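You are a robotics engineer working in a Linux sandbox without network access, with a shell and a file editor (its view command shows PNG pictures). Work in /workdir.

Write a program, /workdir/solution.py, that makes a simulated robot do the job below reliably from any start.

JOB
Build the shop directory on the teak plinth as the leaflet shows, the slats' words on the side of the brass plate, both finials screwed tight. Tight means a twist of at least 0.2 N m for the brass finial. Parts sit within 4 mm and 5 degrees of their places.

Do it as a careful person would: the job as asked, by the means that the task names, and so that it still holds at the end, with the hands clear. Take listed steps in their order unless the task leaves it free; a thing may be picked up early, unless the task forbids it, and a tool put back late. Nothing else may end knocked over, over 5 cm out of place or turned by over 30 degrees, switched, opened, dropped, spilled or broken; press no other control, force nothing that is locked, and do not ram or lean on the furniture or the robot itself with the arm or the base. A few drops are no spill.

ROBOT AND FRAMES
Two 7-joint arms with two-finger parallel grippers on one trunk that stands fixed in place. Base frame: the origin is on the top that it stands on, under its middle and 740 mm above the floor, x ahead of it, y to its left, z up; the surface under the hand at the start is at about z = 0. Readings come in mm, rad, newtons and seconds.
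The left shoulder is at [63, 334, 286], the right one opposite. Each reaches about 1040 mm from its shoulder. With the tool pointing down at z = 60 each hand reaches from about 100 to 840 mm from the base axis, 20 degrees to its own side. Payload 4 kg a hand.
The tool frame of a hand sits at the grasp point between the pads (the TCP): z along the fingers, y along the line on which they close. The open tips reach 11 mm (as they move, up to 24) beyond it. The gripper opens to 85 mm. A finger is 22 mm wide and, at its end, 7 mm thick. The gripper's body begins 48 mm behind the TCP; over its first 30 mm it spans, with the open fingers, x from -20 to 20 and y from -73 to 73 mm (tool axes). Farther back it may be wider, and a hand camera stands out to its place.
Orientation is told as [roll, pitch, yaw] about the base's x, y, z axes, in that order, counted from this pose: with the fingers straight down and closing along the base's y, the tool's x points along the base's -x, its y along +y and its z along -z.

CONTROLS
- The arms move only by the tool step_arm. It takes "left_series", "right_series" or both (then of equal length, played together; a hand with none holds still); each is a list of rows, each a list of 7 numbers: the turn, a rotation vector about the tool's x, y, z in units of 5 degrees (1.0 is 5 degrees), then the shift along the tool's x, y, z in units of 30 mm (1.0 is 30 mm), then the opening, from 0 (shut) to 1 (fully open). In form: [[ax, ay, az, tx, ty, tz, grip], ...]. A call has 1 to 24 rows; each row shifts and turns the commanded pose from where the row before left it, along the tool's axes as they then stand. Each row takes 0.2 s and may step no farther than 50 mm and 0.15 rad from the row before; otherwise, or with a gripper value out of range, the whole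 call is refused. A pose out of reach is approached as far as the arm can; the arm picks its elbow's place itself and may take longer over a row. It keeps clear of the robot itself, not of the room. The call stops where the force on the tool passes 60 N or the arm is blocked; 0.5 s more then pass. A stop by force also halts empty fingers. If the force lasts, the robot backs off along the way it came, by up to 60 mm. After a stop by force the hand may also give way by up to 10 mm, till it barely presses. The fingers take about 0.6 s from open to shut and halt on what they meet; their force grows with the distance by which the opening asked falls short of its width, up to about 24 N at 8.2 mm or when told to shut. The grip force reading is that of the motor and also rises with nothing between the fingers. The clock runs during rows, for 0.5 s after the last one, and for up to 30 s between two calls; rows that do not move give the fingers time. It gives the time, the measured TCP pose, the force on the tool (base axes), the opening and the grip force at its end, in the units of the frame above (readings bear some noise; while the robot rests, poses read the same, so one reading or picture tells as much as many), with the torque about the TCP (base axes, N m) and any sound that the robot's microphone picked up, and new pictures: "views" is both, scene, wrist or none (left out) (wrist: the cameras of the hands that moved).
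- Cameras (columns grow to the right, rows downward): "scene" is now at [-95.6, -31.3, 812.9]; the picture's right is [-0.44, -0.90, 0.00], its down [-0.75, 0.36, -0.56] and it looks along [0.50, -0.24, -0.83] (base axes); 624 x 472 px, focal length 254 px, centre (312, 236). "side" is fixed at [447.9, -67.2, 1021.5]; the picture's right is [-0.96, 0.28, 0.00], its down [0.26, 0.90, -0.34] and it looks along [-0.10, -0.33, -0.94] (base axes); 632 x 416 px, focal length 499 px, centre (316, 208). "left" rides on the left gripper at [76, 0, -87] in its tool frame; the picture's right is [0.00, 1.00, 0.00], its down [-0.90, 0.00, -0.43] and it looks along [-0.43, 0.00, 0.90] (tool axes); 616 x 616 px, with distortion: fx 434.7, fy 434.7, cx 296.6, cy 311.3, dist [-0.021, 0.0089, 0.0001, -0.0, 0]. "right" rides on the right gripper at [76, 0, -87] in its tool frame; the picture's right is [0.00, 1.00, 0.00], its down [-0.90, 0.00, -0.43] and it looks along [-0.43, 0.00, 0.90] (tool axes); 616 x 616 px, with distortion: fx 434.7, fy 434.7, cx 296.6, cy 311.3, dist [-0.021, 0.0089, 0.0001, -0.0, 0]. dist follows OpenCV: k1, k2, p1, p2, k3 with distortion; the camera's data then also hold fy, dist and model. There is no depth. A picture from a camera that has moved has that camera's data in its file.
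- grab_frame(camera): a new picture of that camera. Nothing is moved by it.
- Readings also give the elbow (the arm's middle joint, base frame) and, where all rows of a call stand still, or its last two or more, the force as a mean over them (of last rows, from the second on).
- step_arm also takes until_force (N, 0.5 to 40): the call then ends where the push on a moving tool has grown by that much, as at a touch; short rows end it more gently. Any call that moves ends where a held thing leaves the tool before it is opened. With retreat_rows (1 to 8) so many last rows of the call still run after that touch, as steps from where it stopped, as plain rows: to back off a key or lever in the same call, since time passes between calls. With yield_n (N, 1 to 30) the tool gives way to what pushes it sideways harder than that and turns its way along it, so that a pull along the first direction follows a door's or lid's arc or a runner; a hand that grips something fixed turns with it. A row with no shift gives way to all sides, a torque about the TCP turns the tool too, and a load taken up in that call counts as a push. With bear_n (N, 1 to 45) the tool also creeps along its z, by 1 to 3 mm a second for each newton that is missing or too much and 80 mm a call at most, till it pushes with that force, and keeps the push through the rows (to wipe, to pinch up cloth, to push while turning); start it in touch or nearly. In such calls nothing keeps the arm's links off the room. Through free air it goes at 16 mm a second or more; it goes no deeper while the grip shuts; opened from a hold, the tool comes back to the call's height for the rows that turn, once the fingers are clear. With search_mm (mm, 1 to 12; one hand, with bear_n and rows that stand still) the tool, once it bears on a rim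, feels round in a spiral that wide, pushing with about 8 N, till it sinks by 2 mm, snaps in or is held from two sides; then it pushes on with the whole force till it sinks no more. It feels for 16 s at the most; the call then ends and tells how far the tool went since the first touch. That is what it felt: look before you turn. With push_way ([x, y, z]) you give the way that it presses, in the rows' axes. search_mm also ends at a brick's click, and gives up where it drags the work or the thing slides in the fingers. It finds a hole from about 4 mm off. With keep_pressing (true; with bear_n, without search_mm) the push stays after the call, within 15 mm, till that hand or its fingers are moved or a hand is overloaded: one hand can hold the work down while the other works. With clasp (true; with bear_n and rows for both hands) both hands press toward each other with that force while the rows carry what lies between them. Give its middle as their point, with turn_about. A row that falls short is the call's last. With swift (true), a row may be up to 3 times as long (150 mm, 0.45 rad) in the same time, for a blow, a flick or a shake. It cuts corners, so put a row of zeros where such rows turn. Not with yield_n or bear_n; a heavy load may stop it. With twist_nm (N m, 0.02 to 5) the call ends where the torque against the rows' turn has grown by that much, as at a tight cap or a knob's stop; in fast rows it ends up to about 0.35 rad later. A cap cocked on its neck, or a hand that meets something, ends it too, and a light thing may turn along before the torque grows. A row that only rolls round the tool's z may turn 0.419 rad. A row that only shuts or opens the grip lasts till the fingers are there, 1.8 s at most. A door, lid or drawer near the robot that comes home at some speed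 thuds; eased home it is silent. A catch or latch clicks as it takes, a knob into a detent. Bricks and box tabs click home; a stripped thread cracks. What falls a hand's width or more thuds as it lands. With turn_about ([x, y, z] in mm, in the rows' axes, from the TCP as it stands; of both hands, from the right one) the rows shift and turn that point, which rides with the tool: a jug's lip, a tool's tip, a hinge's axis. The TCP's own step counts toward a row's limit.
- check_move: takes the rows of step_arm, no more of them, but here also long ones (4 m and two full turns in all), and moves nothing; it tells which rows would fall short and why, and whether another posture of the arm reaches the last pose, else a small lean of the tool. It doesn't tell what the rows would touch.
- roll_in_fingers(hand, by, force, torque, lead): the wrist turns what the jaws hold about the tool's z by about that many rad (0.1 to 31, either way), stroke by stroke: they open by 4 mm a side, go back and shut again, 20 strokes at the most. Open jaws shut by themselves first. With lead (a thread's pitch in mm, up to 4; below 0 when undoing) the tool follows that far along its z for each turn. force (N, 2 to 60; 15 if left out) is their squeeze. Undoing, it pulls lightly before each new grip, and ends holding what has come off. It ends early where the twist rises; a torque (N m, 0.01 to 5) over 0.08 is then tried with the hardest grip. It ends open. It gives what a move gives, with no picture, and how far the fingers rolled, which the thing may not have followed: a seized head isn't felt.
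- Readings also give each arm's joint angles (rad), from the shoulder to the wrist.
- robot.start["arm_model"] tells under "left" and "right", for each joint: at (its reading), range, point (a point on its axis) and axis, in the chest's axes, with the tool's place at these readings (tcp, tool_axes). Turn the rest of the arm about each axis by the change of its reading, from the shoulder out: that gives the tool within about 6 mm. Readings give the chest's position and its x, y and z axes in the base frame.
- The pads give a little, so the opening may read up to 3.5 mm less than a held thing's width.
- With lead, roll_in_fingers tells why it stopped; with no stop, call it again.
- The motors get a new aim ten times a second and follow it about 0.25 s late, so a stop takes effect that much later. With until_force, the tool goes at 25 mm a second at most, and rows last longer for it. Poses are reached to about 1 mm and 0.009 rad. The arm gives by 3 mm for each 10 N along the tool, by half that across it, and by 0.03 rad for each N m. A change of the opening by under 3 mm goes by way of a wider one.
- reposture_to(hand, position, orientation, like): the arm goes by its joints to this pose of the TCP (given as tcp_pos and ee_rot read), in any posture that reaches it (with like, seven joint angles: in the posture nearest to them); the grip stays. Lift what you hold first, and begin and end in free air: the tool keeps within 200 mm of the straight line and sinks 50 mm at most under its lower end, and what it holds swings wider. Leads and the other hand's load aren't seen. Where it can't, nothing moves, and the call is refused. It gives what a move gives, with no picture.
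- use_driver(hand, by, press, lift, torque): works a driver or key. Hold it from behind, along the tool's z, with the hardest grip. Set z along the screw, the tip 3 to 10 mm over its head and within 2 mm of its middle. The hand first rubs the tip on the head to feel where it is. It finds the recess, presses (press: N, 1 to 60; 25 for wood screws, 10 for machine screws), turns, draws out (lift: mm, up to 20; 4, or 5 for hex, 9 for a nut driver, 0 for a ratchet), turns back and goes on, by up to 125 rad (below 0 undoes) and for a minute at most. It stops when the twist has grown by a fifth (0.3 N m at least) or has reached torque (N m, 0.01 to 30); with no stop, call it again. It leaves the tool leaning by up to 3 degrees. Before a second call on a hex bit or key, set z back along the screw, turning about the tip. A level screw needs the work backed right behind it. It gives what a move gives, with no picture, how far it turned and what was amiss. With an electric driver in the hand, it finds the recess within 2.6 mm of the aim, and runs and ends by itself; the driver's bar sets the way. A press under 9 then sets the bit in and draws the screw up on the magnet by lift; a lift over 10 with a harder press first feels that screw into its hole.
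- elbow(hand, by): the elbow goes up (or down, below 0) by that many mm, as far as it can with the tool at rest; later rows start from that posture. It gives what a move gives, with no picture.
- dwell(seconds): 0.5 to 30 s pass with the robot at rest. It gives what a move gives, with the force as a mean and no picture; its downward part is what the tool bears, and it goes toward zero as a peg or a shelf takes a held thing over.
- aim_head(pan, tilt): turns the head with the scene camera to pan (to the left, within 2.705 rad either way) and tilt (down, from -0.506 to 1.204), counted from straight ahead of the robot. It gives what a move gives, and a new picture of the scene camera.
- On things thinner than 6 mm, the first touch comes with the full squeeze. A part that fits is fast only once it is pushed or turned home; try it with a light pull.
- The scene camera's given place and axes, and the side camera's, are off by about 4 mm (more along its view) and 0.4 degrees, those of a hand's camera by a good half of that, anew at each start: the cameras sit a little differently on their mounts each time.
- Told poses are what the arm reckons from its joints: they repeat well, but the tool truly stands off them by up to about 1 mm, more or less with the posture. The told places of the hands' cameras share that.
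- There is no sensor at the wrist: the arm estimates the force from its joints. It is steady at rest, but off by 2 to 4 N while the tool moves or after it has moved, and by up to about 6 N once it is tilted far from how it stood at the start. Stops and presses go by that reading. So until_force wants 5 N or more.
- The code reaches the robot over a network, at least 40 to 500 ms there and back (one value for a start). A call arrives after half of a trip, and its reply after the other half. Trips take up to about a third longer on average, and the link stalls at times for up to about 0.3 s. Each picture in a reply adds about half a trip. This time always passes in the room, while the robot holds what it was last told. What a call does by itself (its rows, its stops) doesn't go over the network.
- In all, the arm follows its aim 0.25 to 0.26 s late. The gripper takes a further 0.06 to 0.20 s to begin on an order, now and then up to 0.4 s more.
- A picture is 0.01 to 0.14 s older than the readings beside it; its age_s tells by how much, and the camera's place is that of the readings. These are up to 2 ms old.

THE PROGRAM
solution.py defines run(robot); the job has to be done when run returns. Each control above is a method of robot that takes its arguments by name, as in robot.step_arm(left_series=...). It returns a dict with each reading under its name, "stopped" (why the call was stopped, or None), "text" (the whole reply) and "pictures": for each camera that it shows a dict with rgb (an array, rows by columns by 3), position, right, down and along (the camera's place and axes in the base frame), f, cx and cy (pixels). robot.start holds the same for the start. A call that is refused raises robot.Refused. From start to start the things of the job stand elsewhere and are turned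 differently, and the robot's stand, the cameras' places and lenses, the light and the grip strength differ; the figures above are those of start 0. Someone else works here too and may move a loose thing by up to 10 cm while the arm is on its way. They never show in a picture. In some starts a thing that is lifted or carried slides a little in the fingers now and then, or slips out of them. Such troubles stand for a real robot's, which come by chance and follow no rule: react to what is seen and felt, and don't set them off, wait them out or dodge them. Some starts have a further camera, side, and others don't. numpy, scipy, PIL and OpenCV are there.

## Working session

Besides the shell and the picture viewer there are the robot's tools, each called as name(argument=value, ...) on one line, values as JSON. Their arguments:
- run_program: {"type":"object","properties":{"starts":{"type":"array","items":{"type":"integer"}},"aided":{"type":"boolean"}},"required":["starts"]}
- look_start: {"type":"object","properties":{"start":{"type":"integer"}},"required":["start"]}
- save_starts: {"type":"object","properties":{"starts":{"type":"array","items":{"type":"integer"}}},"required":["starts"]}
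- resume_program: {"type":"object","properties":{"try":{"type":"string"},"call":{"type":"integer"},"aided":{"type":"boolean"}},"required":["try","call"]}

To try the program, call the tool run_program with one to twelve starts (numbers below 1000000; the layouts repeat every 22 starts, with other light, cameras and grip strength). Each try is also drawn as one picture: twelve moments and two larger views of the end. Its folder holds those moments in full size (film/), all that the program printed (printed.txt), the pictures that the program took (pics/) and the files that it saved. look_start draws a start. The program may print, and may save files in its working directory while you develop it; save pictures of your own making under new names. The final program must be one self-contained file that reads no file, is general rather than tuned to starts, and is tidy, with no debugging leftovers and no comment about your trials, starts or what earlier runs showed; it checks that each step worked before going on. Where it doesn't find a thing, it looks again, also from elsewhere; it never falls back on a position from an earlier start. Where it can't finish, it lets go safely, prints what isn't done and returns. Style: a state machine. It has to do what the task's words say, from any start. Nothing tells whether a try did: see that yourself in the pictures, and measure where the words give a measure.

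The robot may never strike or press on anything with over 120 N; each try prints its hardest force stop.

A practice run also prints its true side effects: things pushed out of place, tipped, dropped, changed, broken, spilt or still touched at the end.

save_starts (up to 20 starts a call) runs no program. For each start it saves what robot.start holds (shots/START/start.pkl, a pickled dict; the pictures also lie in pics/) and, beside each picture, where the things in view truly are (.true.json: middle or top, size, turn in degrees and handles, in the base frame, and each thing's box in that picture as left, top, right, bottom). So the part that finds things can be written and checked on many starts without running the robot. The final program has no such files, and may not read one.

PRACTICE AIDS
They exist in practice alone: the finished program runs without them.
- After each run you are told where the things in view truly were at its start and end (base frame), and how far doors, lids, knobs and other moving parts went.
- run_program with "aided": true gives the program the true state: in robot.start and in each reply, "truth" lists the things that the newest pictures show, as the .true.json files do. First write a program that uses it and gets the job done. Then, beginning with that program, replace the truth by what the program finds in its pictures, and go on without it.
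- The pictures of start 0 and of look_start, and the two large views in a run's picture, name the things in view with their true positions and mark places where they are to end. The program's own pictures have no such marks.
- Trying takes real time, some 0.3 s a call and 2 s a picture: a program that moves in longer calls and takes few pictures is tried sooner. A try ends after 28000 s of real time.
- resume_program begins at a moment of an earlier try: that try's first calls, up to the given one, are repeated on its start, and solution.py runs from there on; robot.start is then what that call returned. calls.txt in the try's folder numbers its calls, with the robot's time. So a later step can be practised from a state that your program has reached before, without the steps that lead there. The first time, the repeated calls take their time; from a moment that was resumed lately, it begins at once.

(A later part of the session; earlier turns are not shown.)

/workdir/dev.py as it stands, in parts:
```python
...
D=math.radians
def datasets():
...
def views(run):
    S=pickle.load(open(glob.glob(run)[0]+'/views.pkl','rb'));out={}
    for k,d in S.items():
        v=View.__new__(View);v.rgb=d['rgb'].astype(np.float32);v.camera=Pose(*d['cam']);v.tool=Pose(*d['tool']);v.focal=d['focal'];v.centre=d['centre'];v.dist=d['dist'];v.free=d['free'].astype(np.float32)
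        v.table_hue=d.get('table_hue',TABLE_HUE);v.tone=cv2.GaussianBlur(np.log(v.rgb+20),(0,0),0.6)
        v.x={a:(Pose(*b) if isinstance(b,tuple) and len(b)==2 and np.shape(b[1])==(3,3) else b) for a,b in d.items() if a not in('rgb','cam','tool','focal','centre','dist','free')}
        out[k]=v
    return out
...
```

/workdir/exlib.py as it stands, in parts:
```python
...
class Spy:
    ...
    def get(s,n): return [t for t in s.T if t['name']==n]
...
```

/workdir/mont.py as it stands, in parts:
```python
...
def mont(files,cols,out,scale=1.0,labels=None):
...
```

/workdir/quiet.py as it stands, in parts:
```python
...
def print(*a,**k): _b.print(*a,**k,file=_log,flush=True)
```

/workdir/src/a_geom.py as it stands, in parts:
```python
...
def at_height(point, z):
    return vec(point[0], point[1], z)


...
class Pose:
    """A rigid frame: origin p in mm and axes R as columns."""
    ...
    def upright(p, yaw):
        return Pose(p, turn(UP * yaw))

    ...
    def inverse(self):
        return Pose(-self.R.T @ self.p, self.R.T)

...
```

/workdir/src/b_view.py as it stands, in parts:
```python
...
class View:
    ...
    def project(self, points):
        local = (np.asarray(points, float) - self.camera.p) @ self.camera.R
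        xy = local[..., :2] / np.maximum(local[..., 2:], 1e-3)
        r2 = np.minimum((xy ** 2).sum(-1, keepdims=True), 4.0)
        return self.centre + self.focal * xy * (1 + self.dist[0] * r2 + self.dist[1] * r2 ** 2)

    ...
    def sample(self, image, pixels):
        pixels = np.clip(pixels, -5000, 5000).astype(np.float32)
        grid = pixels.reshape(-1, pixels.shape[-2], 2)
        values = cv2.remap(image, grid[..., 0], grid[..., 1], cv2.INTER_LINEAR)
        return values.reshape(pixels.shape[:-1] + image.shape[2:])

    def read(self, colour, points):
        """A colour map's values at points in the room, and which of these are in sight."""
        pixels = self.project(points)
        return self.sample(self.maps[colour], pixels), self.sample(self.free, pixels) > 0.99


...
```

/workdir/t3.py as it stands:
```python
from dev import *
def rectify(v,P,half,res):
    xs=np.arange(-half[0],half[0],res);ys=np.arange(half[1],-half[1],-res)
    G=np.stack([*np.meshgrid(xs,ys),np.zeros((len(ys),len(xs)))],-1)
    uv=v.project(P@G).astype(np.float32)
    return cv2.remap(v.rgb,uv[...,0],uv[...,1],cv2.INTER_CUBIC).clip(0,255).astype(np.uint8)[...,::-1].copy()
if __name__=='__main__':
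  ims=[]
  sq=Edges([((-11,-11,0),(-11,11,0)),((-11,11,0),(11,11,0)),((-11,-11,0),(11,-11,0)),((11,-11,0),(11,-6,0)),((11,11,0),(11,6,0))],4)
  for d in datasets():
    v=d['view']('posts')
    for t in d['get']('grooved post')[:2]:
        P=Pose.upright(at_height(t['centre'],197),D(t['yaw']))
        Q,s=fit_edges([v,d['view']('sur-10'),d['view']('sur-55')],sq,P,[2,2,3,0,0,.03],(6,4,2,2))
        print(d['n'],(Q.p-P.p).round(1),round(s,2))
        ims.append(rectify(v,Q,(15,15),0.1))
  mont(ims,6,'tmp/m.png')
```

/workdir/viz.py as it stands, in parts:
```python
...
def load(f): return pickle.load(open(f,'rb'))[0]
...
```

```bash
cd /workdir; cat dev.py exlib.py quiet.py build.sh t11.py; cat ex_slats.py; ls runs shots
```

```text
import glob,pickle,re
for f in sorted(glob.glob('src/[a-e]*.py')): exec(open(f).read())
from mont import mont
D=math.radians
def datasets():
    import os
    for f in sorted(glob.glob('runs/00[78]_*/data.pkl'),key=lambda f:int(re.findall(r'start(\d+)',f)[0])):
        d=pickle.load(open(f,'rb'));d['n']=int(re.findall(r'start(\d+)',f)[0])
        c=f[:-4]+'_mount.pk'
        if not os.path.exists(c):
            m={'right':find_mount(d['plinth'][0]),'left':find_mount(d['rack'][0])}
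            pickle.dump({k:(v.p,v.R) for k,v in m.items()},open(c,'wb'))
        d['mount']={k:Pose(*v) for k,v in pickle.load(open(c,'rb')).items()}
        d['hue']={'left':find_table_hue([d['rack'][0]],d['mount']['left']),'right':find_table_hue([d[k][0] for k in('sur-100','sur-55','sur-10')],d['mount']['right'])}
        d['view']=lambda k,d=d:View(d[k][0],d['mount']['left' if k=='rack' else 'right'],d[k][1],d['hue']['left' if k=='rack' else 'right'])
        d['get']=lambda n,d=d:[t for t in d['truth'] if t['name']==n]
        yield d
def draw(view,items,scale=1):
    im=np.ascontiguousarray(view.rgb[...,::-1]).astype(np.uint8)
    if scale!=1: im=cv2.resize(im,None,fx=scale,fy=scale,interpolation=cv2.INTER_CUBIC)
    for E,P in items:
        for uv in view.project(P@E.points[E.facing(P.inverse()@view.camera.p)][:,::2].reshape(-1,3)):
            x,y=np.round((uv+.5)*scale-.5).astype(int)
            if 0<=x<im.shape[1] and 0<=y<im.shape[0]: im[y,x]=(0,255,0)
    return im
def views(run):
    S=pickle.load(open(glob.glob(run)[0]+'/views.pkl','rb'));out={}
    for k,d in S.items():
        v=View.__new__(View);v.rgb=d['rgb'].astype(np.float32);v.camera=Pose(*d['cam']);v.tool=Pose(*d['tool']);v.focal=d['focal'];v.centre=d['centre'];v.dist=d['dist'];v.free=d['free'].astype(np.float32)
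        v.table_hue=d.get('table_hue',TABLE_HUE);v.tone=cv2.GaussianBlur(np.log(v.rgb+20),(0,0),0.6)
        v.x={a:(Pose(*b) if isinstance(b,tuple) and len(b)==2 and np.shape(b[1])==(3,3) else b) for a,b in d.items() if a not in('rgb','cam','tool','focal','centre','dist','free')}
        out[k]=v
    return out
def crop(v,items,p,half,scale):
    im=draw(v,items,scale);c=(v.project(p)*scale).astype(int);h=half*scale
    im=cv2.copyMakeBorder(im,h,h,h,h,0);return im[c[1]:c[1]+2*h,c[0]:c[0]+2*h].copy()
np.set_printoptions(precision=2,suppress=True,linewidth=150)
import pickle,time
D=math.radians
np.set_printoptions(precision=2,suppress=True,linewidth=150)
class Spy:
    """records truth and pictures"""
    def __init__(s,robot):
        s.r=robot;s.start=robot.start;s.Refused=robot.Refused;s.T=[];s.n=0;s.note(robot.start);s.last=robot.start
    def note(s,r):
        for t in r.get('truth',[]) or []:
            s.T=[o for o in s.T if not(o['name']==t['name'] and norm(np.array(o['centre'])-t['centre'])<15)]+[t]
    def __getattr__(s,k):
        f=getattr(s.r,k)
        def g(**a):
            r=f(**a);s.n+=1;s.note(r);s.last=r
            if k!='check_move':
                for line in r['text'].split('\n'):
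                    if not line.startswith(('time_s','left_','right_','left joints','right joints','chest','head','stopped in row')) and k!='grab_frame': print('   TEXT',s.n,line[:200])
                if r['stopped'] and 'as much as was asked' not in r['stopped']: print('   STOP',s.n,r['stopped'][:200],r['right_tcp_pos'],r['left_tcp_pos'])
            return r
        return g
    def get(s,n): return [t for t in s.T if t['name']==n]
def tpose(t,z): return Pose.upright(at_height(t['centre'],z),D(t['yaw']))
def show(P): return '%s rv%s'%(P.p,np.degrees(rotvec_of(P.R)))
SAVED={}
def keep(name,v,**k):
    SAVED[name]=dict(rgb=v.rgb.astype(np.uint8),cam=(v.camera.p,v.camera.R),tool=(v.tool.p,v.tool.R),focal=v.focal,centre=v.centre,dist=v.dist,free=v.free>0.5,table_hue=v.table_hue,**{a:((b.p,b.R) if isinstance(b,Pose) else b) for a,b in k.items()})
    pickle.dump(SAVED,open('views.pkl','wb'))
import builtins as _b
_log=open('log.txt','w')
def print(*a,**k): _b.print(*a,**k,file=_log,flush=True)
cat src/*.py quiet.py exlib.py ${1:-ex.py} > solution.py; python -m py_compile solution.py
from dev import *
import time,sys
def things():
    return [('teak plinth',Thing('plinth',PLINTH_SIZE,'teak')),('top rail',Rail()),('grooved post',Post('p')),('brass finial',Finial('f')),('post holder',Thing('h',vec(150,70,32),'pine')),('slat holder',Thing('h',vec(250,110,12),'pine'))]+[('name slat',Slat(c)) for c in SLAT_ORDER]
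if __name__=='__main__':
 for d in datasets():
    if len(sys.argv)>1 and str(d['n']) not in sys.argv[1:]: continue
    vs=[d['view'](k) for k in('sur-100','sur-55','sur-10','rack')];t0=time.time();o=[]
    for n,t in things():
        c=candidates(vs,t);tr=d['get'](n)
        if n=='name slat':
            tr=sorted(tr,key=lambda q:np.array(q['centre'])@direction(D(q['yaw']+90)));tr=[tr['yellow red blue white black green'.split().index(t.colour)]]
        good=[[(s,norm((p.p-q['centre'])[:2])) for s,p in c if norm((p.p-q['centre'])[:2])<15] for q in tr]
        bad=[s for s,p in c if all(norm((p.p-q['centre'])[:2])>40 for q in tr)]
        o.append(t.name[:5]+' '+','.join('%.2f(%.0f)'%g[0] if g else 'MISS' for g in good)+('/%.2f'%bad[0] if bad else ''))
    print(d['n'],'%.0fs'%(time.time()-t0),' '.join(o))
def run(robot):
    robot=Spy(robot)
    R=Arm(robot,'right');L=Arm(robot,'left')
    def st(tag,a=R):
        print('  ',robot.n,tag,a.pose.p,'short',(a.pose.p-a.aim.p),'F',a.force,'w',a.opening)
    def up(a,z,**k): a.move(a.aim.shifted(UP*(z-a.aim.p[2])),**k)
    up(R,400)
    pl=tpose(robot.get('teak plinth')[0],39);u=pl.R[:,0]
    R.move(tool_down(at_height(pl.p,250)+30*u,pl.yaw),swing=True,settle=1)
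    pic=R.picture();R.mount=find_mount(pic);v=View(pic,R.mount,R.opening)
    pl,s=fit_edges([v],PLINTH_EDGES,pl,[2,2,0.5,0,0,.02]);print('plinth',show(pl),s)
    posts=sorted((tpose(t,194) for t in robot.get('grooved post')),key=lambda p:norm(p.p-pl.p))
    for k,(post,sx) in enumerate(zip(posts,(-1,1))):
        side=post.yaw-D(90)
        up(R,300)
        R.move(tool_down(at_height(post.p,255),side),swing=True,settle=1)
        v=R.look();post,s=fit_edges([v],POST_TOP_EDGES,post,[2,2,1,0,0,.03],(8,6,4,2,2));print('post',show(post),s)
        g=tool_down(at_height(post.p,180),post.yaw-D(90))
        R.set_opening(45);R.move(g,stride=20,settle=1)
        R.set_opening(0)
        held=R.pose.inverse()@post
        R.move(R.aim.shifted(UP*55),stride=10)
        def seat(): return pl@Pose.upright((sx*79,0,188),0 if sx<0 else math.pi)
        g=seat().nudged(vec(0,9,4,0,0,0))@held.inverse()
        R.move(g.shifted(UP*18),swing=True,stride=25,settle=1);R.move(g,settle=1);st('over')
        if R.opening<10: print('LOST');return
        for att in range(4):
            v=R.look()
            P,s=fit_edges([v],POST_EDGES,v.tool@held,[0.3,2,2,0.03,0.004,0.004],(10,6,3,2,2))
            held=v.tool.inverse()@P
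            v.hide(P@body(POST_SIZE,1))
            pl,s2=fit_edges([v],PLINTH_EDGES,pl,[2,2,0.5,0,0,.02])
            print('held',show(held),round(s,2),'pl',show(pl),round(s2,2))
            h=seat().nudged(vec(0,-0.5,3,0,0,0))@held.inverse();R.move(h,settle=1)
            R.push(h.shifted(-UP*8));st('in')
            if R.pose.p[2]-R.aim.p[2]<1.5: break
            R.push(h);R.move(seat().nudged(vec(0,9,4,0,0,0))@held.inverse(),settle=1)
        else: return
        r=R.push(h.shifted(-UP*38),until_force=12);st('home')
        R.set_opening(45)
        R.move(R.aim.shifted(UP*75),stride=20,settle=1);R.set_opening(86)
    up(R,320)
    print('POSTS DONE',robot.n)
    sl=[tpose(t,34) for t in robot.get('name slat')];n=sl[0].R[:,1];sl.sort(key=lambda p:p.p@n)
    sl=dict(zip('yellow red blue white black green'.split(),sl))
    spot=Pose.upright((330,-150,26),sl['red'].yaw)
    def over_frame(): R.move(tool_down(pl@vec(36,0,225),pl.yaw),swing=True,settle=1)
    def park(): R.move(tool_down(at_height(R.shoulder+520*direction(heading(pl.p-R.shoulder)-D(25)),330),pl.yaw),swing=True)
    tops=[pl@Pose.upright((-79,0,158),0),pl@Pose.upright((79,0,158),math.pi)]
    for k,c in enumerate(SLAT_ORDER):
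        s0=sl[c];park()
        off=[o for o in(0,-20,-40,-55) if not L.objection(*[tool_down(s0@vec(o,0,z),s0.yaw) for z in(130,50,10)])]
        print(c,'offsets',off);o=off[0]
        L.set_opening(86)
        if k==0: up(L,330);L.move(tool_down(s0@vec(o,0,290),s0.yaw),swing=True)
        L.move(tool_down(s0@vec(o,0,110),s0.yaw),swing=True,settle=1)
        pic=L.picture()
        if L.mount is None: L.mount=find_mount(pic)
        v=View(pic,L.mount,L.opening);s1,s=fit_edges([v],SLAT_EDGES,s0,[2,1.5,.5,0,0,.02],(5,3,2,2));keep('rack'+c,v,slat=s1);print('slat',show(s0.inverse()@s1),s)
        L.set_opening(24);L.move(tool_down(s1@vec(o,0,10),s1.yaw),stride=20,settle=1);L.set_opening(0);st('lshut',L)
        held=L.pose.inverse()@s1
        up(L,85,stride=10);g=spot@held.inverse()
        L.move(at:=Pose(at_height(g.p,85),g.R),swing=True,stride=25,settle=1);st('lover',L)
        if L.opening<2: print('LOST');return
        v=L.look();keep('lheld'+c,v,slat=v.tool@held)
        L.move(g.shifted(UP*5),stride=15,settle=1);L.push(g.shifted(-UP*1));st('ldown',L)
        L.set_opening(24);up(L,150,stride=20)
        L.move(tool_down(at_height(sl['green'].p,200)-100*u,s0.yaw),swing=True)
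        R.set_opening(86);R.move(tool_down(spot@vec(36,0,300),spot.yaw),swing=True);R.move(tool_down(spot@vec(36,0,110),spot.yaw),settle=1)
        v=R.look();s1,s=fit_edges([v],SLAT_EDGES,spot,[2,2,.5,0,0,.03],(8,5,3,2,2));keep('spot'+c,v,slat=s1);print('spot',show(spot.inverse()@s1),s)
        R.set_opening(24);R.move(tool_down(s1@vec(36,0,10),s1.yaw),stride=20,settle=1);R.set_opening(0);st('rshut')
        held=R.pose.inverse()@s1
        v=R.look();keep('rgrip'+c,v,slat=s1)
        up(R,275,stride=25);over_frame();st('rover')
        if R.opening<2: print('LOST');return
        v=R.look();keep('rheld'+c,v,slat=v.tool@held,pl=pl)
        P,s=fit_edges([v],SLAT_EDGES,v.tool@held,[2,.3,1,0,0.01,0],(8,5,3,2,2));print('held',show(held),show(v.tool.inverse()@P),s);held=v.tool.inverse()@P
        v.hide(P@body(SLAT_SIZE,1))
        for i in(0,1):
            tops[i],s=fit_edges([v],POST_TOP_EDGES,tops[i],[2,2,0.3,0,0,.02],(8,5,3,2,2));print('top',show(pl.inverse()@tops[i]),s)
        mid=Pose.upright((tops[0].p+tops[1].p)/2,heading(tops[1].p-tops[0].p))
        h=mid.shifted(UP*29)@held.inverse();R.move(h,stride=10,settle=1)
        v=R.look();keep('mouth'+c,v,slat=v.tool@held)
        R.push(h.shifted(-UP*10));st('in')
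        v=R.look();keep('in'+c,v,slat=v.tool@held)
        z=max(112,39+26*(k+1)+10-1)
        r=R.push(Pose(at_height(h.p,z),h.R),until_force=10,stride=5);st('down %s'%(r is not None))
        R.set_opening(20);up(R,280,stride=20,settle=1)
        v=R.look();keep('after'+c,v,pl=pl)
        print([ (t['centre'],t['tilt']) for t in robot.last['truth'] if t['name']=='name slat' and norm((np.array(t['centre'])-pl.p)[:2])<60])
    print('SLATS DONE',robot.n)
runs:
003_start0
004_start0
005_start0
006_start0
007_start0
007_start14
008_start1
008_start11
008_start12
008_start17
008_start19
008_start2
008_start3
008_start5
008_start7
008_start9
009_start0
010_start0
011_start0
012_start0
013_start2
013_start5
013_start7
013_start9
014_start5
015_start7

shots:
0
1
10
11
12
13
14
15
16
17
18
19
2
20
21
22
23
3
4
5
6
7
8
9
```

```bash
cd /workdir; cat ex_railfin.py; cat mont.py t8.py; cat start0/pics/000_scene.true.json 2>/dev/null | head -50; ls start0/pics shots/0
```

```text
def run(robot):
    print(robot.start.keys())
    if 'arm_model' not in robot.start:
        robot.start['arm_model']={'left':{'point':[0,[63,334,0]]},'right':{'point':[0,[63,-334,0]]}}
    robot=Spy(robot)
    R=Arm(robot,'right');L=Arm(robot,'left')
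    def st(tag,a=R):
        print('  ',robot.n,tag,a.pose.p,'short',(a.pose.p-a.aim.p),'F',a.force,'T',a.torque,'w',a.opening)
    def up(a,z,**k): a.move(a.aim.shifted(UP*(z-a.aim.p[2])),**k)
    R.set_opening(86);up(R,330);R.look()
    pl=tpose(robot.get('teak plinth')[0],39)
    tops=[pl@Pose.upright((-79,0,158),0),pl@Pose.upright((79,0,158),math.pi)]
    R.move(tool_down(pl@vec(10,0,290),pl.yaw),swing=True,settle=1)
    pic=R.picture();R.mount=find_mount(pic)
    def look_tops(tag):
        v=R.look();keep(tag,v,pl=pl)
        for i in(0,1):
            P,s=fit_edges([v],POST_TOP_EDGES,tops[i],[2,2,0.3,0,0,.02],(8,5,3,2,2));print(tag,show(pl.inverse()@P),s);tops[i]=Pose(at_height(P.p,197),P.R)
    look_tops('tops')
    # wobble test
    R.set_opening(0);g=tool_down(pl@vec(82-3-11-2,0,158+8+24),pl.yaw);R.move(g.shifted(UP*30));R.move(g,stride=10,settle=1)
    for d in(0,2,3,4,5,6,0):
        R.push(g.shifted(pl.R[:,0]*d),settle=3);v=R.look();P,s=fit_edges([v],POST_TOP_EDGES,tops[1],[2,2,0.3,0,0,.02],(12,8,5,3,2,2));print('wobble',d,R.force@pl.R,(pl.inverse()@P).p,s)
    up(R,330);R.set_opening(86)
    rail=tpose(robot.get('top rail')[0],14)
    R.move(tool_down(at_height(rail.p,330),rail.yaw),swing=True);R.move(tool_down(at_height(rail.p,170),rail.yaw),settle=1)
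    v=R.look();keep('rail',v,rail=rail);rail,s=fit_edges([v],RAIL_EDGES,rail,[2,2,.5,0,0,.02],(5,3,2,2));print('rail',show(rail),s)
    R.set_opening(48);R.move(tool_down(at_height(rail.p,26),rail.yaw),stride=20,settle=1);R.set_opening(0);st('shut');held=R.pose.inverse()@rail
    up(R,290,stride=25)
    mid=Pose.upright((tops[0].p+tops[1].p)/2,heading(tops[1].p-tops[0].p))
    R.move(mid.shifted(UP*60)@held.inverse(),swing=True,stride=25,settle=1)
    def inhand(tag):
        nonlocal held
        v=R.look();keep(tag,v,rail=v.tool@held);P,s=fit_edges([v],RAIL_EDGES,v.tool@held,[2,.3,1,0,0.02,0.003],(10,6,3,2,2));print(tag,show(held),show(v.tool.inverse()@P),s);held=v.tool.inverse()@P
    inhand('held')
    h=mid.shifted(UP*(23+14+3))@held.inverse();R.move(h,stride=10,settle=1);inhand('hover')
    R.push(h.shifted(-UP*9));st('in');inhand('in')
    r=R.push(h.shifted(-UP*29),until_force=10);st('down');inhand('down')
    R.set_opening(48);up(R,330,stride=20);R.set_opening(86)
    print('RAIL DONE',robot.n)
    for f,sx in zip(robot.get('brass finial'),(-1,1)):
        f=tpose(f,24)
        R.move(tool_down(at_height(f.p,330),pl.yaw),swing=True);R.move(tool_down(at_height(f.p,80),pl.yaw),settle=1)
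        keep('fin%d'%sx,R.look(),f=f)
        for yaw in(pl.yaw+D(90),pl.yaw):
            R.set_opening(44);R.move(tool_down(at_height(f.p,26.5),yaw),stride=20,settle=1);R.set_opening(0);st('shut')
        keep('fingrip%d'%sx,R.look(),f=f)
        up(R,290,stride=25)
        stud=mid@vec(sx*82,0,23)
        h=tool_down(stud+UP*(26.5+3),pl.yaw);R.move(h.shifted(UP*30),swing=True,stride=25);R.move(h,stride=10,settle=1);keep('finheld%d'%sx,R.look())
        r=R.push(h.shifted(-UP*10),until_force=6,stride=2);st('touch %s'%r)
        for i in range(5):
            r=robot.roll_in_fingers(hand='right',by=31,force=15,torque=0.3,lead=1.0);R.read(r);R.aim=R.pose;st('roll');print(r['time_s'],R.joints[6],[ (t['centre'],t['yaw'],t['tilt']) for t in robot.get('brass finial')])
            if 'twist' in r['text'] or 'tight' in r['text']: break
        R.grip=R.opening/FULL_OPENING;up(R,330);R.set_opening(86);keep('findone%d'%sx,R.look())
import sys,cv2,numpy as np
def mont(files,cols,out,scale=1.0,labels=None):
    ims=[cv2.imread(f) if isinstance(f,str) else f for f in files]
    h=max(i.shape[0] for i in ims);w=max(i.shape[1] for i in ims)
    rows=(len(ims)+cols-1)//cols
    M=np.zeros((rows*h,cols*w,3),np.uint8)
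    for k,i in enumerate(ims):
        i=i.copy()
        if labels: cv2.putText(i,str(labels[k]),(3,18),0,0.6,(0,255,0),2)
        M[k//cols*h:k//cols*h+i.shape[0],k%cols*w:k%cols*w+i.shape[1]]=i
    if scale!=1: M=cv2.resize(M,None,fx=scale,fy=scale,interpolation=cv2.INTER_AREA if scale<1 else cv2.INTER_CUBIC)
    cv2.imwrite(out,M)
if __name__=='__main__':
    mont(sys.argv[4:],int(sys.argv[2]),sys.argv[1],float(sys.argv[3]),[f.split('/')[-1][:-4] for f in sys.argv[4:]])
from t3 import *
ims=[]
cols=dict(bare=(60,60,60),teak=(30,70,150),white=(255,255,255),black=(120,0,120),red=(0,0,255),yellow=(0,255,255),green=(0,255,0),blue=(255,0,0),brass=(0,160,255))
def paint(v):
    im=np.zeros(v.rgb.shape,np.float32)
    for k,c in cols.items():
        m=v.maps[k][...,None];im=im*(1-m)+m*np.array(c)
    return im.astype(np.uint8)
if __name__=='__main__':
  for d in datasets():
    if d['n'] in(0,2,7,14,17,19):
        for k in('sur-55' if d['n'] not in(1,14,19) else 'sur-100','rack'): ims.append(paint(d['view'](k)))
  mont(ims,4,'tmp/m.png',0.7)
shots/0:
pics
start.pkl

start0/pics:
000_left.json
000_left.png
000_right.json
000_right.png
000_scene.json
000_scene.png
000_side.json
000_side.png
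```

View /workdir/start0/pics/000_scene.png

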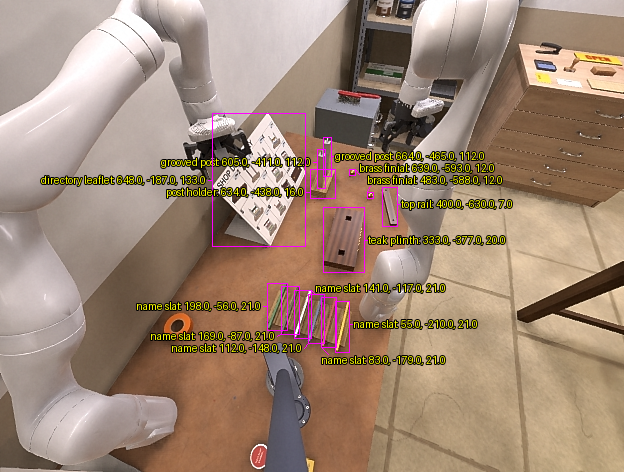

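View /workdir/start0/pics/000_side.png

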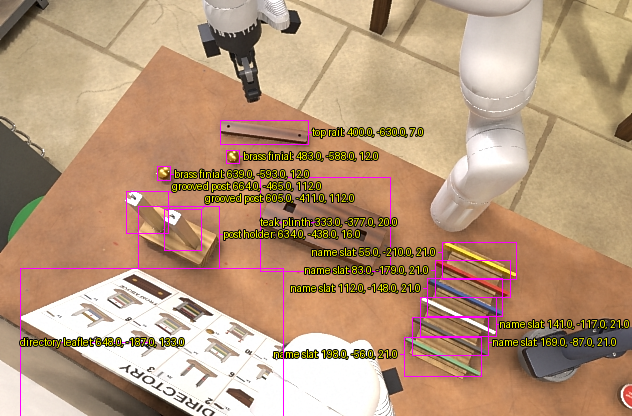

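```bash
cd /workdir; ls shots/0/pics; python - <<'E'
import json,glob,pickle,numpy as np
for n in range(22):
    T={}
    for f in glob.glob(f'shots/{n}/pics/*.true.json'):
        j=json.load(open(f))
        j=j if isinstance(j,list) else j.get('things',j)
        for t in j:
            T[(t['name'],tuple(np.round(np.array(t['centre'])/10).astype(int)))]=t
    s=pickle.load(open(f'shots/{n}/start.pkl','rb'))
    def g(nm): return [t for (a,b),t in T.items() if a==nm]
    o=''
    for nm,ab in (('teak plinth','pl'),('post holder','ph'),('slat holder','sh'),('top rail','ra'),('brass finial','f'),('directory leaflet','lf')):
        for t in g(nm): o+=' %s(%d,%d,%d)'%(ab,t['centre'][0],t['centre'][1],t['yaw'])
    sl=g('name slat')
    if sl: o+=' sl%d(%d,%d,%d)'%(len(sl),*np.mean([t['centre'] for t in sl],0)[:2],sl[0]['yaw'])
    print(n,o,'| L',np.round(s['left_tcp_pos']).astype(int),'R',np.round(s['right_tcp_pos']).astype(int),s['head pan, tilt'] if 'head pan, tilt' in s else '', 'side' in s['pictures'])
print(sorted(set(a for a,b in T)))
E
```

```text
000_left.json
000_left.png
000_left.true.json
000_right.json
000_right.png
000_right.true.json
000_scene.json
000_scene.png
000_scene.true.json
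000_side.json
000_side.png
000_side.true.json
0  pl(333,-377,-39) ph(634,-438,-43) ra(400,-630,-25) f(483,-588,-13) f(639,-593,-47) lf(648,-187,-43) sl6(126,-132,-43) | L [457 -53 369] R [ 416 -579  307] [-0.452, 0.981] True
1  pl(134,-537,-80) ra(3,-676,-86) f(115,-727,-124) f(93,-818,-101) lf(378,-506,-84) sl6(56,-185,-104) | L [452 -84 321] R [ 416 -543  362] [-1.281, 1.065] True
2  pl(321,-377,-26) ph(672,-549,-45) sh(151,-78,-50) ra(458,-694,-28) f(503,-531,-78) f(541,-463,-19) lf(595,-248,-44) sl6(151,-78,-50) | L [452 -85 286] R [ 403 -451  307] [-0.475, 0.993] True
3  pl(315,-387,-43) ph(578,-532,-26) ra(382,-616,-41) f(451,-549,-59) f(503,-606,-67) lf(595,-202,-49) sl6(78,-123,-39) | L [460 -13 364] R [ 444 -622  313] [-0.417, 1.025] True
4  pl(370,-356,-28) ph(637,-557,-27) ra(325,-618,-42) f(505,-500,-54) f(470,-543,-17) lf(628,-174,-47) sl6(174,-127,-81) | L [455 -60 369] R [ 376 -449  350] [-0.819, 0.99] True
5  pl(381,-387,-60) ph(687,-495,-44) ra(415,-685,-61) f(537,-533,-42) f(504,-587,-24) lf(530,-165,-47) sl6(99,-100,-39) | L [454 -74 369] R [ 417 -468  364] [-0.649, 1.044] True
6  pl(290,-365,-57) ph(530,-454,-29) ra(472,-636,-48) f(445,-539,-47) f(332,-602,-21) lf(529,-192,-42) sl6(140,-118,-54) | L [457 -60 369] R [ 467 -590  270] [-0.644, 0.981] True
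7  pl(387,-417,-40) ph(658,-595,-47) ra(467,-657,-42) f(349,-561,-42) f(587,-508,-41) lf(597,-234,-49) sl6(96,-107,-43) | L [543 -20 304] R [ 464 -524  272] [-0.845, 0.97] True
8  pl(354,-377,-38) ph(614,-568,-62) sh(161,-78,-39) ra(413,-608,-34) f(469,-527,-26) f(543,-630,-65) lf(518,-173,-60) sl6(160,-77,-39) | L [370 -74 321] R [ 473 -558  332] [-0.473, 0.944] True
9  pl(315,-363,-16) ph(616,-494,-73) ra(509,-632,-32) f(363,-567,-39) f(600,-616,-38) lf(498,-162,-40) sl6(176,-51,-39) | L [458 -34 368] R [ 469 -554  319] [-0.387, 0.979] True
10  pl(369,-368,-55) ph(659,-510,-30) sh(191,-82,-38) ra(430,-602,-38) f(525,-547,-8) f(605,-578,-69) lf(557,-172,-44) sl6(191,-82,-38) | L [452 -82 312] R [ 426 -460  332] [-0.67, 0.883] True
11  pl(371,-333,-56) ph(647,-504,-39) ra(306,-565,-35) f(515,-541,-47) f(543,-588,-74) lf(554,-148,-47) sl6(206,-163,-52) | L [458 -44 369] R [ 423 -623  263] [-0.78, 0.834] True
12  pl(323,-392,-72) ra(505,-678,-51) f(489,-464,-30) f(545,-498,-15) lf(517,-160,-48) sl6(120,-94,-39) | L [454 -76 369] R [ 380 -494  362] [-0.511, 0.988] True
13  pl(359,-393,-38) ra(476,-646,-34) f(545,-555,-18) f(620,-623,-33) lf(607,-194,-41) sl6(175,-74,-12) | L [542 -43 292] R [ 374 -531  355] [-0.531, 0.97] True
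14  pl(36,-528,-79) ra(-160,-716,-93) f(15,-769,-127) f(37,-833,-111) lf(326,-498,-106) sl6(11,-176,-94) | L [375 -22 368] R [ 410 -526  288] [-1.117, 1.042] True
15  pl(327,-298,-24) ph(632,-563,-79) ra(421,-631,-74) f(318,-492,-15) f(487,-506,-54) lf(621,-201,-48) sl6(126,-80,-46) | L [459  -9 369] R [ 430 -618  265] [-0.386, 1.005] True
16  pl(358,-370,-32) ph(592,-468,-17) ra(354,-658,-50) f(491,-519,-68) f(497,-606,-59) lf(614,-182,-51) sl6(173,-49,-33) | L [459 -29 369] R [ 382 -498  328] [-0.387, 0.998] True
17  pl(389,-372,-13) ph(638,-487,-75) ra(347,-623,-50) f(523,-528,-11) f(614,-641,-71) lf(611,-179,-46) sl6(160,-80,-31) | L [458 -32 369] R [ 405 -627  284] [-0.438, 0.979] True
18  pl(290,-339,-46) ph(501,-457,-31) ra(417,-577,-60) f(281,-554,-40) f(594,-578,-22) lf(571,-248,-41) sl6(142,-124,-35) | L [459 -30 369] R [ 471 -522  326] [-0.377, 1.04] True
19  pl(165,-546,-78) ra(-10,-757,-86) f(131,-739,-81) f(69,-876,-85) lf(432,-449,-96) sl6(46,-155,-102) | L [456 -58 370] R [ 422 -464  277] [-0.885, 1.096] True
20  pl(313,-387,-37) ph(547,-503,-44) ra(458,-648,-53) f(493,-583,-71) f(529,-633,-50) lf(562,-139,-45) sl6(184,-121,-12) | L [460  -9 369] R [ 414 -471  346] [-0.763, 1.018] True
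21  pl(326,-346,-42) ph(560,-487,-40) ra(387,-637,-48) f(452,-552,-44) f(510,-613,-39) lf(515,-175,-43) sl6(139,-89,-37) | L [457 -58 369] R [ 412 -603  328] [-0.789, 1.058] True
['brass finial', 'directory leaflet', 'grooved post', 'name slat', 'post holder', 'teak plinth', 'top rail']
```

```bash
cd /workdir; cat > t12.py <<'E'
from dev import *
ims=[]
for d in datasets():
    if d['n'] in(14,19,9):
        for k in('sur-100','sur-55','sur-10','rack'): ims.append(d[k][0]['rgb'][...,::-1].copy())
mont(ims,4,'tmp/m.png',0.62)
E
python t12.py
```

```text
(no output)
```

View /workdir/tmp/m.png

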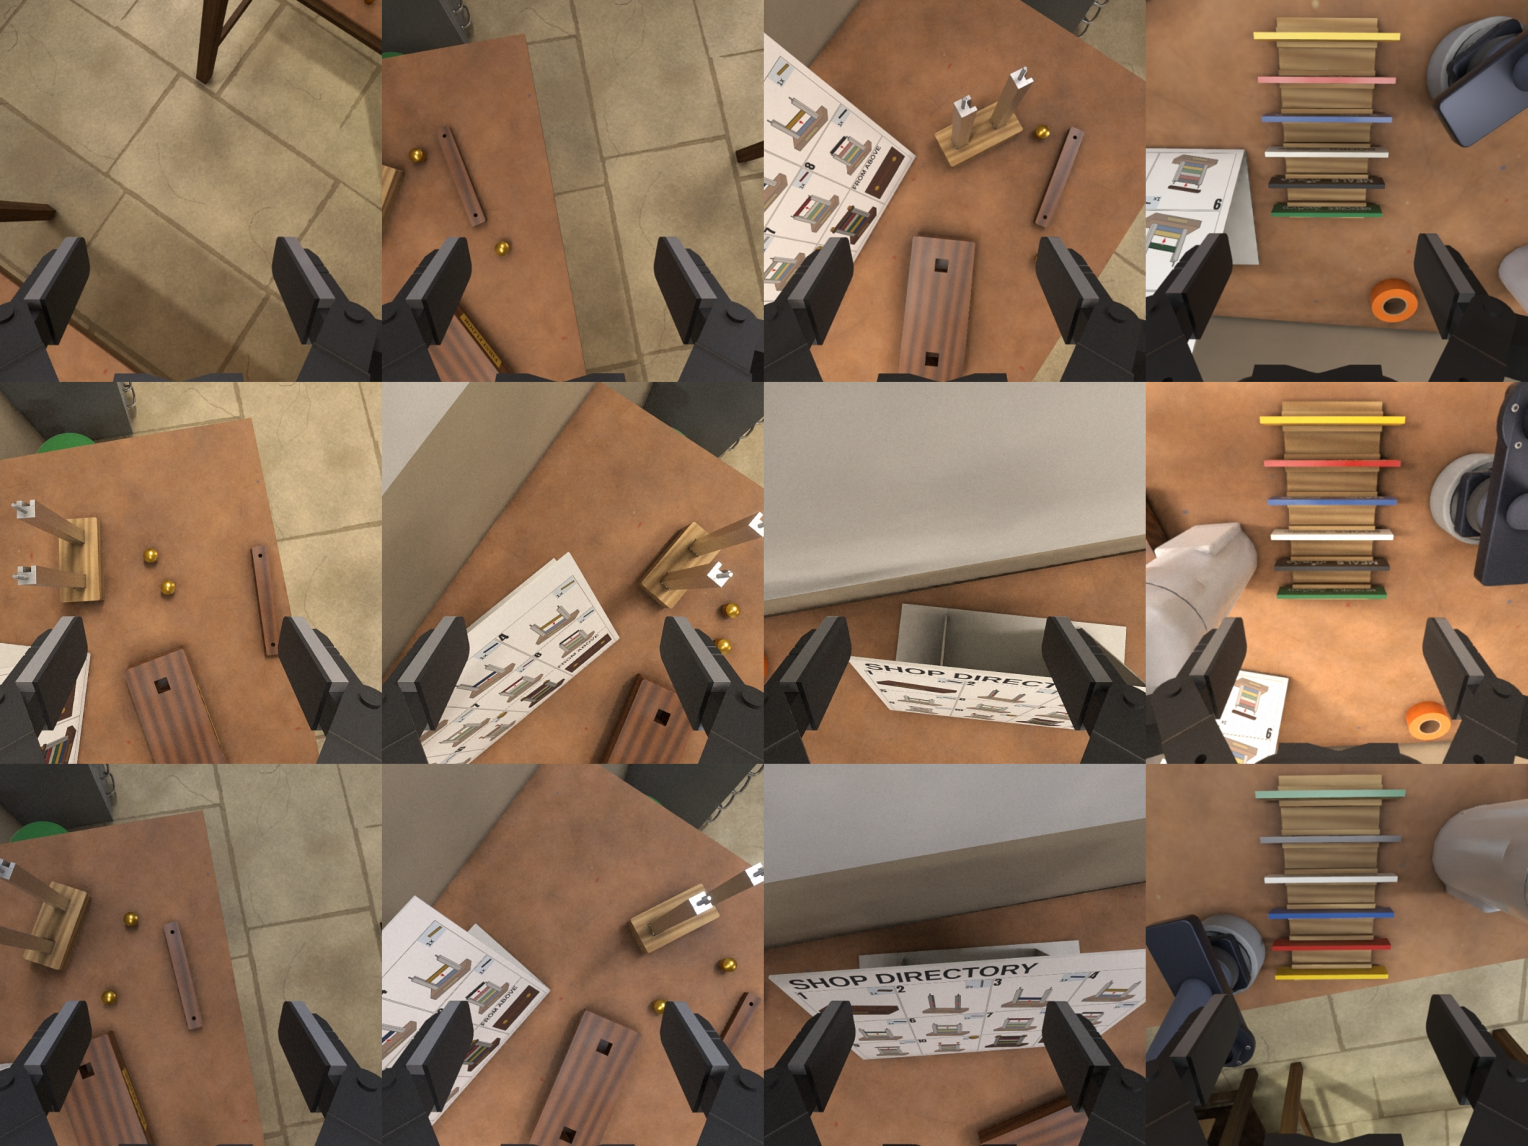

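```bash
cd /workdir
python - <<'E'
import pickle,numpy as np
s=pickle.load(open('shots/0/start.pkl','rb'))
print(s.keys())
np.set_printoptions(precision=2,suppress=True)
for k,v in s['arm_model']['right'].items(): print(k,np.array(v).tolist() if k in('range','at') else np.array(v))
E
cat > t12.py <<'E'
from dev import *
V=views('runs/015*');print(len(V),list(V)[:12]);print({k:v for k,v in list(V.values())[0].x.items()})
E
python t12.py; grep -h "check_move\|fall short" -r runs/0*/printed.txt | head -5 | cut -c1-700
```

```text
dict_keys(['stopped', 'text', 'time_s', 'left_tcp_pos', 'left_ee_rot', 'left_contact_force', 'left_wrist_torque', 'left_grip_width', 'left_grip_force', 'left_joint angles', 'left_elbow', 'right_tcp_pos', 'right_ee_rot', 'right_contact_force', 'right_wrist_torque', 'right_grip_width', 'right_grip_force', 'right_joint angles', 'right_elbow', 'chest position', 'chest axes', 'head pan, tilt', 'pictures', 'arm_model'])
at [-0.31608, 0.31608, 0.41731, 1.49732, -0.12933, 1.35542, -2.39826]
range [[-3.05433, 3.05433], [-2.19911, 2.19911], [-3.05433, 3.05433], [0.03491, 2.53073], [-3.05433, 3.05433], [-2.04204, 2.04204], [-3.05433, 3.05433]]
point [[  60.  -330.  -128.3]
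 [  58.3 -335.1    0. ]
 [ 118.5 -361.5  200. ]
 [ 184.8 -377.   399.2]
 [ 338.9 -509.9  353.8]
 [ 415.3 -579.8  331.2]
 [ 415.4 -579.7  163.7]]
axis [[ 0.    0.    1.  ]
 [ 0.31  0.95  0.  ]
 [-0.3   0.1  -0.95]
 [ 0.65  0.75 -0.13]
 [-0.72  0.66  0.21]
 [ 0.68  0.74  0.  ]
 [-0.    0.    1.  ]]
slides [False False False False False False False]
tcp [ 415.5 -579.7   21.7]
tool_axes [[-1. -0. -0.]
 [-0.  1. -0.]
 [ 0. -0. -1.]]
18 ['top0', 'obl0', 'top1', 'obl1', 'top2', 'obl2', 'top3', 'obl3', 'top4', 'obl4', 'top5', 'obl5']
{'table_hue': array([ 0.31, -0.32]), 'f': <dev.Pose object at 0x7f321f3049d0>}
{'stopped': None, 'text': 'right hand would fall short: row 2 (row 2: joint 4 at its end (1 is at the shoulder); short by 72.0 mm and 0.0 rad; no clear posture reaches the last pose from here; it does with the tool turned by [-0.367, -0.367, 0.0] rad about the base axes)', 'right hand would fall short': 'row 2 (row 2: joint 4 at its end (1 is at the shoulder); short by 72.0 mm and 0.0 rad; no clear posture reaches the last pose from here; it does with the tool turned by [-0.367, -0.367, 0.0] rad about the base axes)', 'pictures': {}}
```

```bash
cd /workdir; cat > t12.py <<'E'
from dev import *
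ims=[]
for d in datasets():
    t=d['get']('teak plinth')[0];P=Pose.upright(at_height(t['centre'],19.5),D(t['yaw']));o=[]
    for k in('plinth+90','plinth-90','sur-55','sur-100'):
        if k not in d: continue
        v=d['view'](k);s=np.sign((P.inverse()@v.camera.p)[1])
        g=P@np.stack(np.meshgrid(np.arange(-125,125,1.),[s*55],np.arange(19,-19,-1.),indexing='ij'),-1)[:,0].transpose(1,0,2)
        px=v.project(g);im=v.sample(v.rgb,px);b,sh=v.read('brass',g);y,_=v.read('yellow',g)
        e=P.inverse()@v.camera.p
        o.append('%s s%d slant%.0f sh%.1f b%.2f y%.2f'%(k,s,np.degrees(np.arctan2(abs(e[1])-55,e[2])),sh[8:30,75:175].mean(),b[8:30,75:175].mean(),y[8:30,75:175].mean()))
        if k[0]=='p': ims.append(np.clip(im[...,::-1]*1.6,0,255).astype(np.uint8))
    print(d['n'],' | '.join(o))
mont(ims,4,'tmp/m.png',1.2)
E
python t12.py
```

```text
0 plinth-90 s-1 slant3 sh1.0 b0.27 y0.37 | sur-55 s-1 slant23 sh0.7 b1.00 y0.02 | sur-100 s-1 slant43 sh0.0 b0.00 y0.00
1 plinth-90 s-1 slant4 sh1.0 b0.87 y0.00 | sur-55 s1 slant9 sh0.6 b0.00 y0.00 | sur-100 s-1 slant15 sh0.4 b1.00 y0.00
2 plinth-90 s-1 slant3 sh1.0 b0.30 y0.65 | sur-55 s-1 slant24 sh0.4 b0.99 y0.35 | sur-100 s-1 slant41 sh0.0 b0.00 y0.00
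3 plinth-90 s-1 slant4 sh1.0 b0.33 y0.48 | sur-55 s-1 slant19 sh0.5 b0.99 y0.21 | sur-100 s-1 slant41 sh0.0 b0.00 y0.00
5 plinth-90 s-1 slant3 sh1.0 b0.36 y0.19 | sur-55 s-1 slant18 sh0.7 b0.61 y0.02 | sur-100 s-1 slant44 sh0.0 b0.00 y0.00
7 plinth-90 s-1 slant3 sh1.0 b0.78 y0.34 | sur-55 s-1 slant22 sh0.7 b0.80 y0.03 | sur-100 s-1 slant43 sh0.0 b0.00 y0.00
9 plinth-90 s-1 slant4 sh1.0 b0.77 y0.82 | sur-55 s-1 slant27 sh0.4 b0.99 y0.44 | sur-100 s-1 slant40 sh0.0 b0.00 y0.00
11 plinth-90 s-1 slant4 sh1.0 b0.11 y0.11 | sur-55 s-1 slant22 sh0.2 b0.39 y0.00 | sur-100 s-1 slant45 sh0.0 b0.00 y0.00
12 plinth-90 s-1 slant3 sh1.0 b0.97 y0.56 | sur-55 s-1 slant6 sh0.5 b0.94 y0.69 | sur-100 s-1 slant38 sh0.0 b0.00 y0.00
14 plinth-90 s-1 slant3 sh1.0 b0.95 y0.00 | sur-55 s1 slant20 sh0.1 b0.23 y0.00 | sur-100 s-1 slant4 sh0.7 b0.69 y0.00
17 plinth-90 s-1 slant3 sh1.0 b0.22 y0.11 | sur-55 s-1 slant28 sh0.3 b0.34 y0.04 | sur-100 s-1 slant39 sh0.0 b0.00 y0.00
19 plinth-90 s-1 slant3 sh1.0 b0.63 y0.31 | sur-55 s1 slant6 sh1.0 b0.00 y0.00 | sur-100 s-1 slant18 sh0.6 b0.98 y0.06
```

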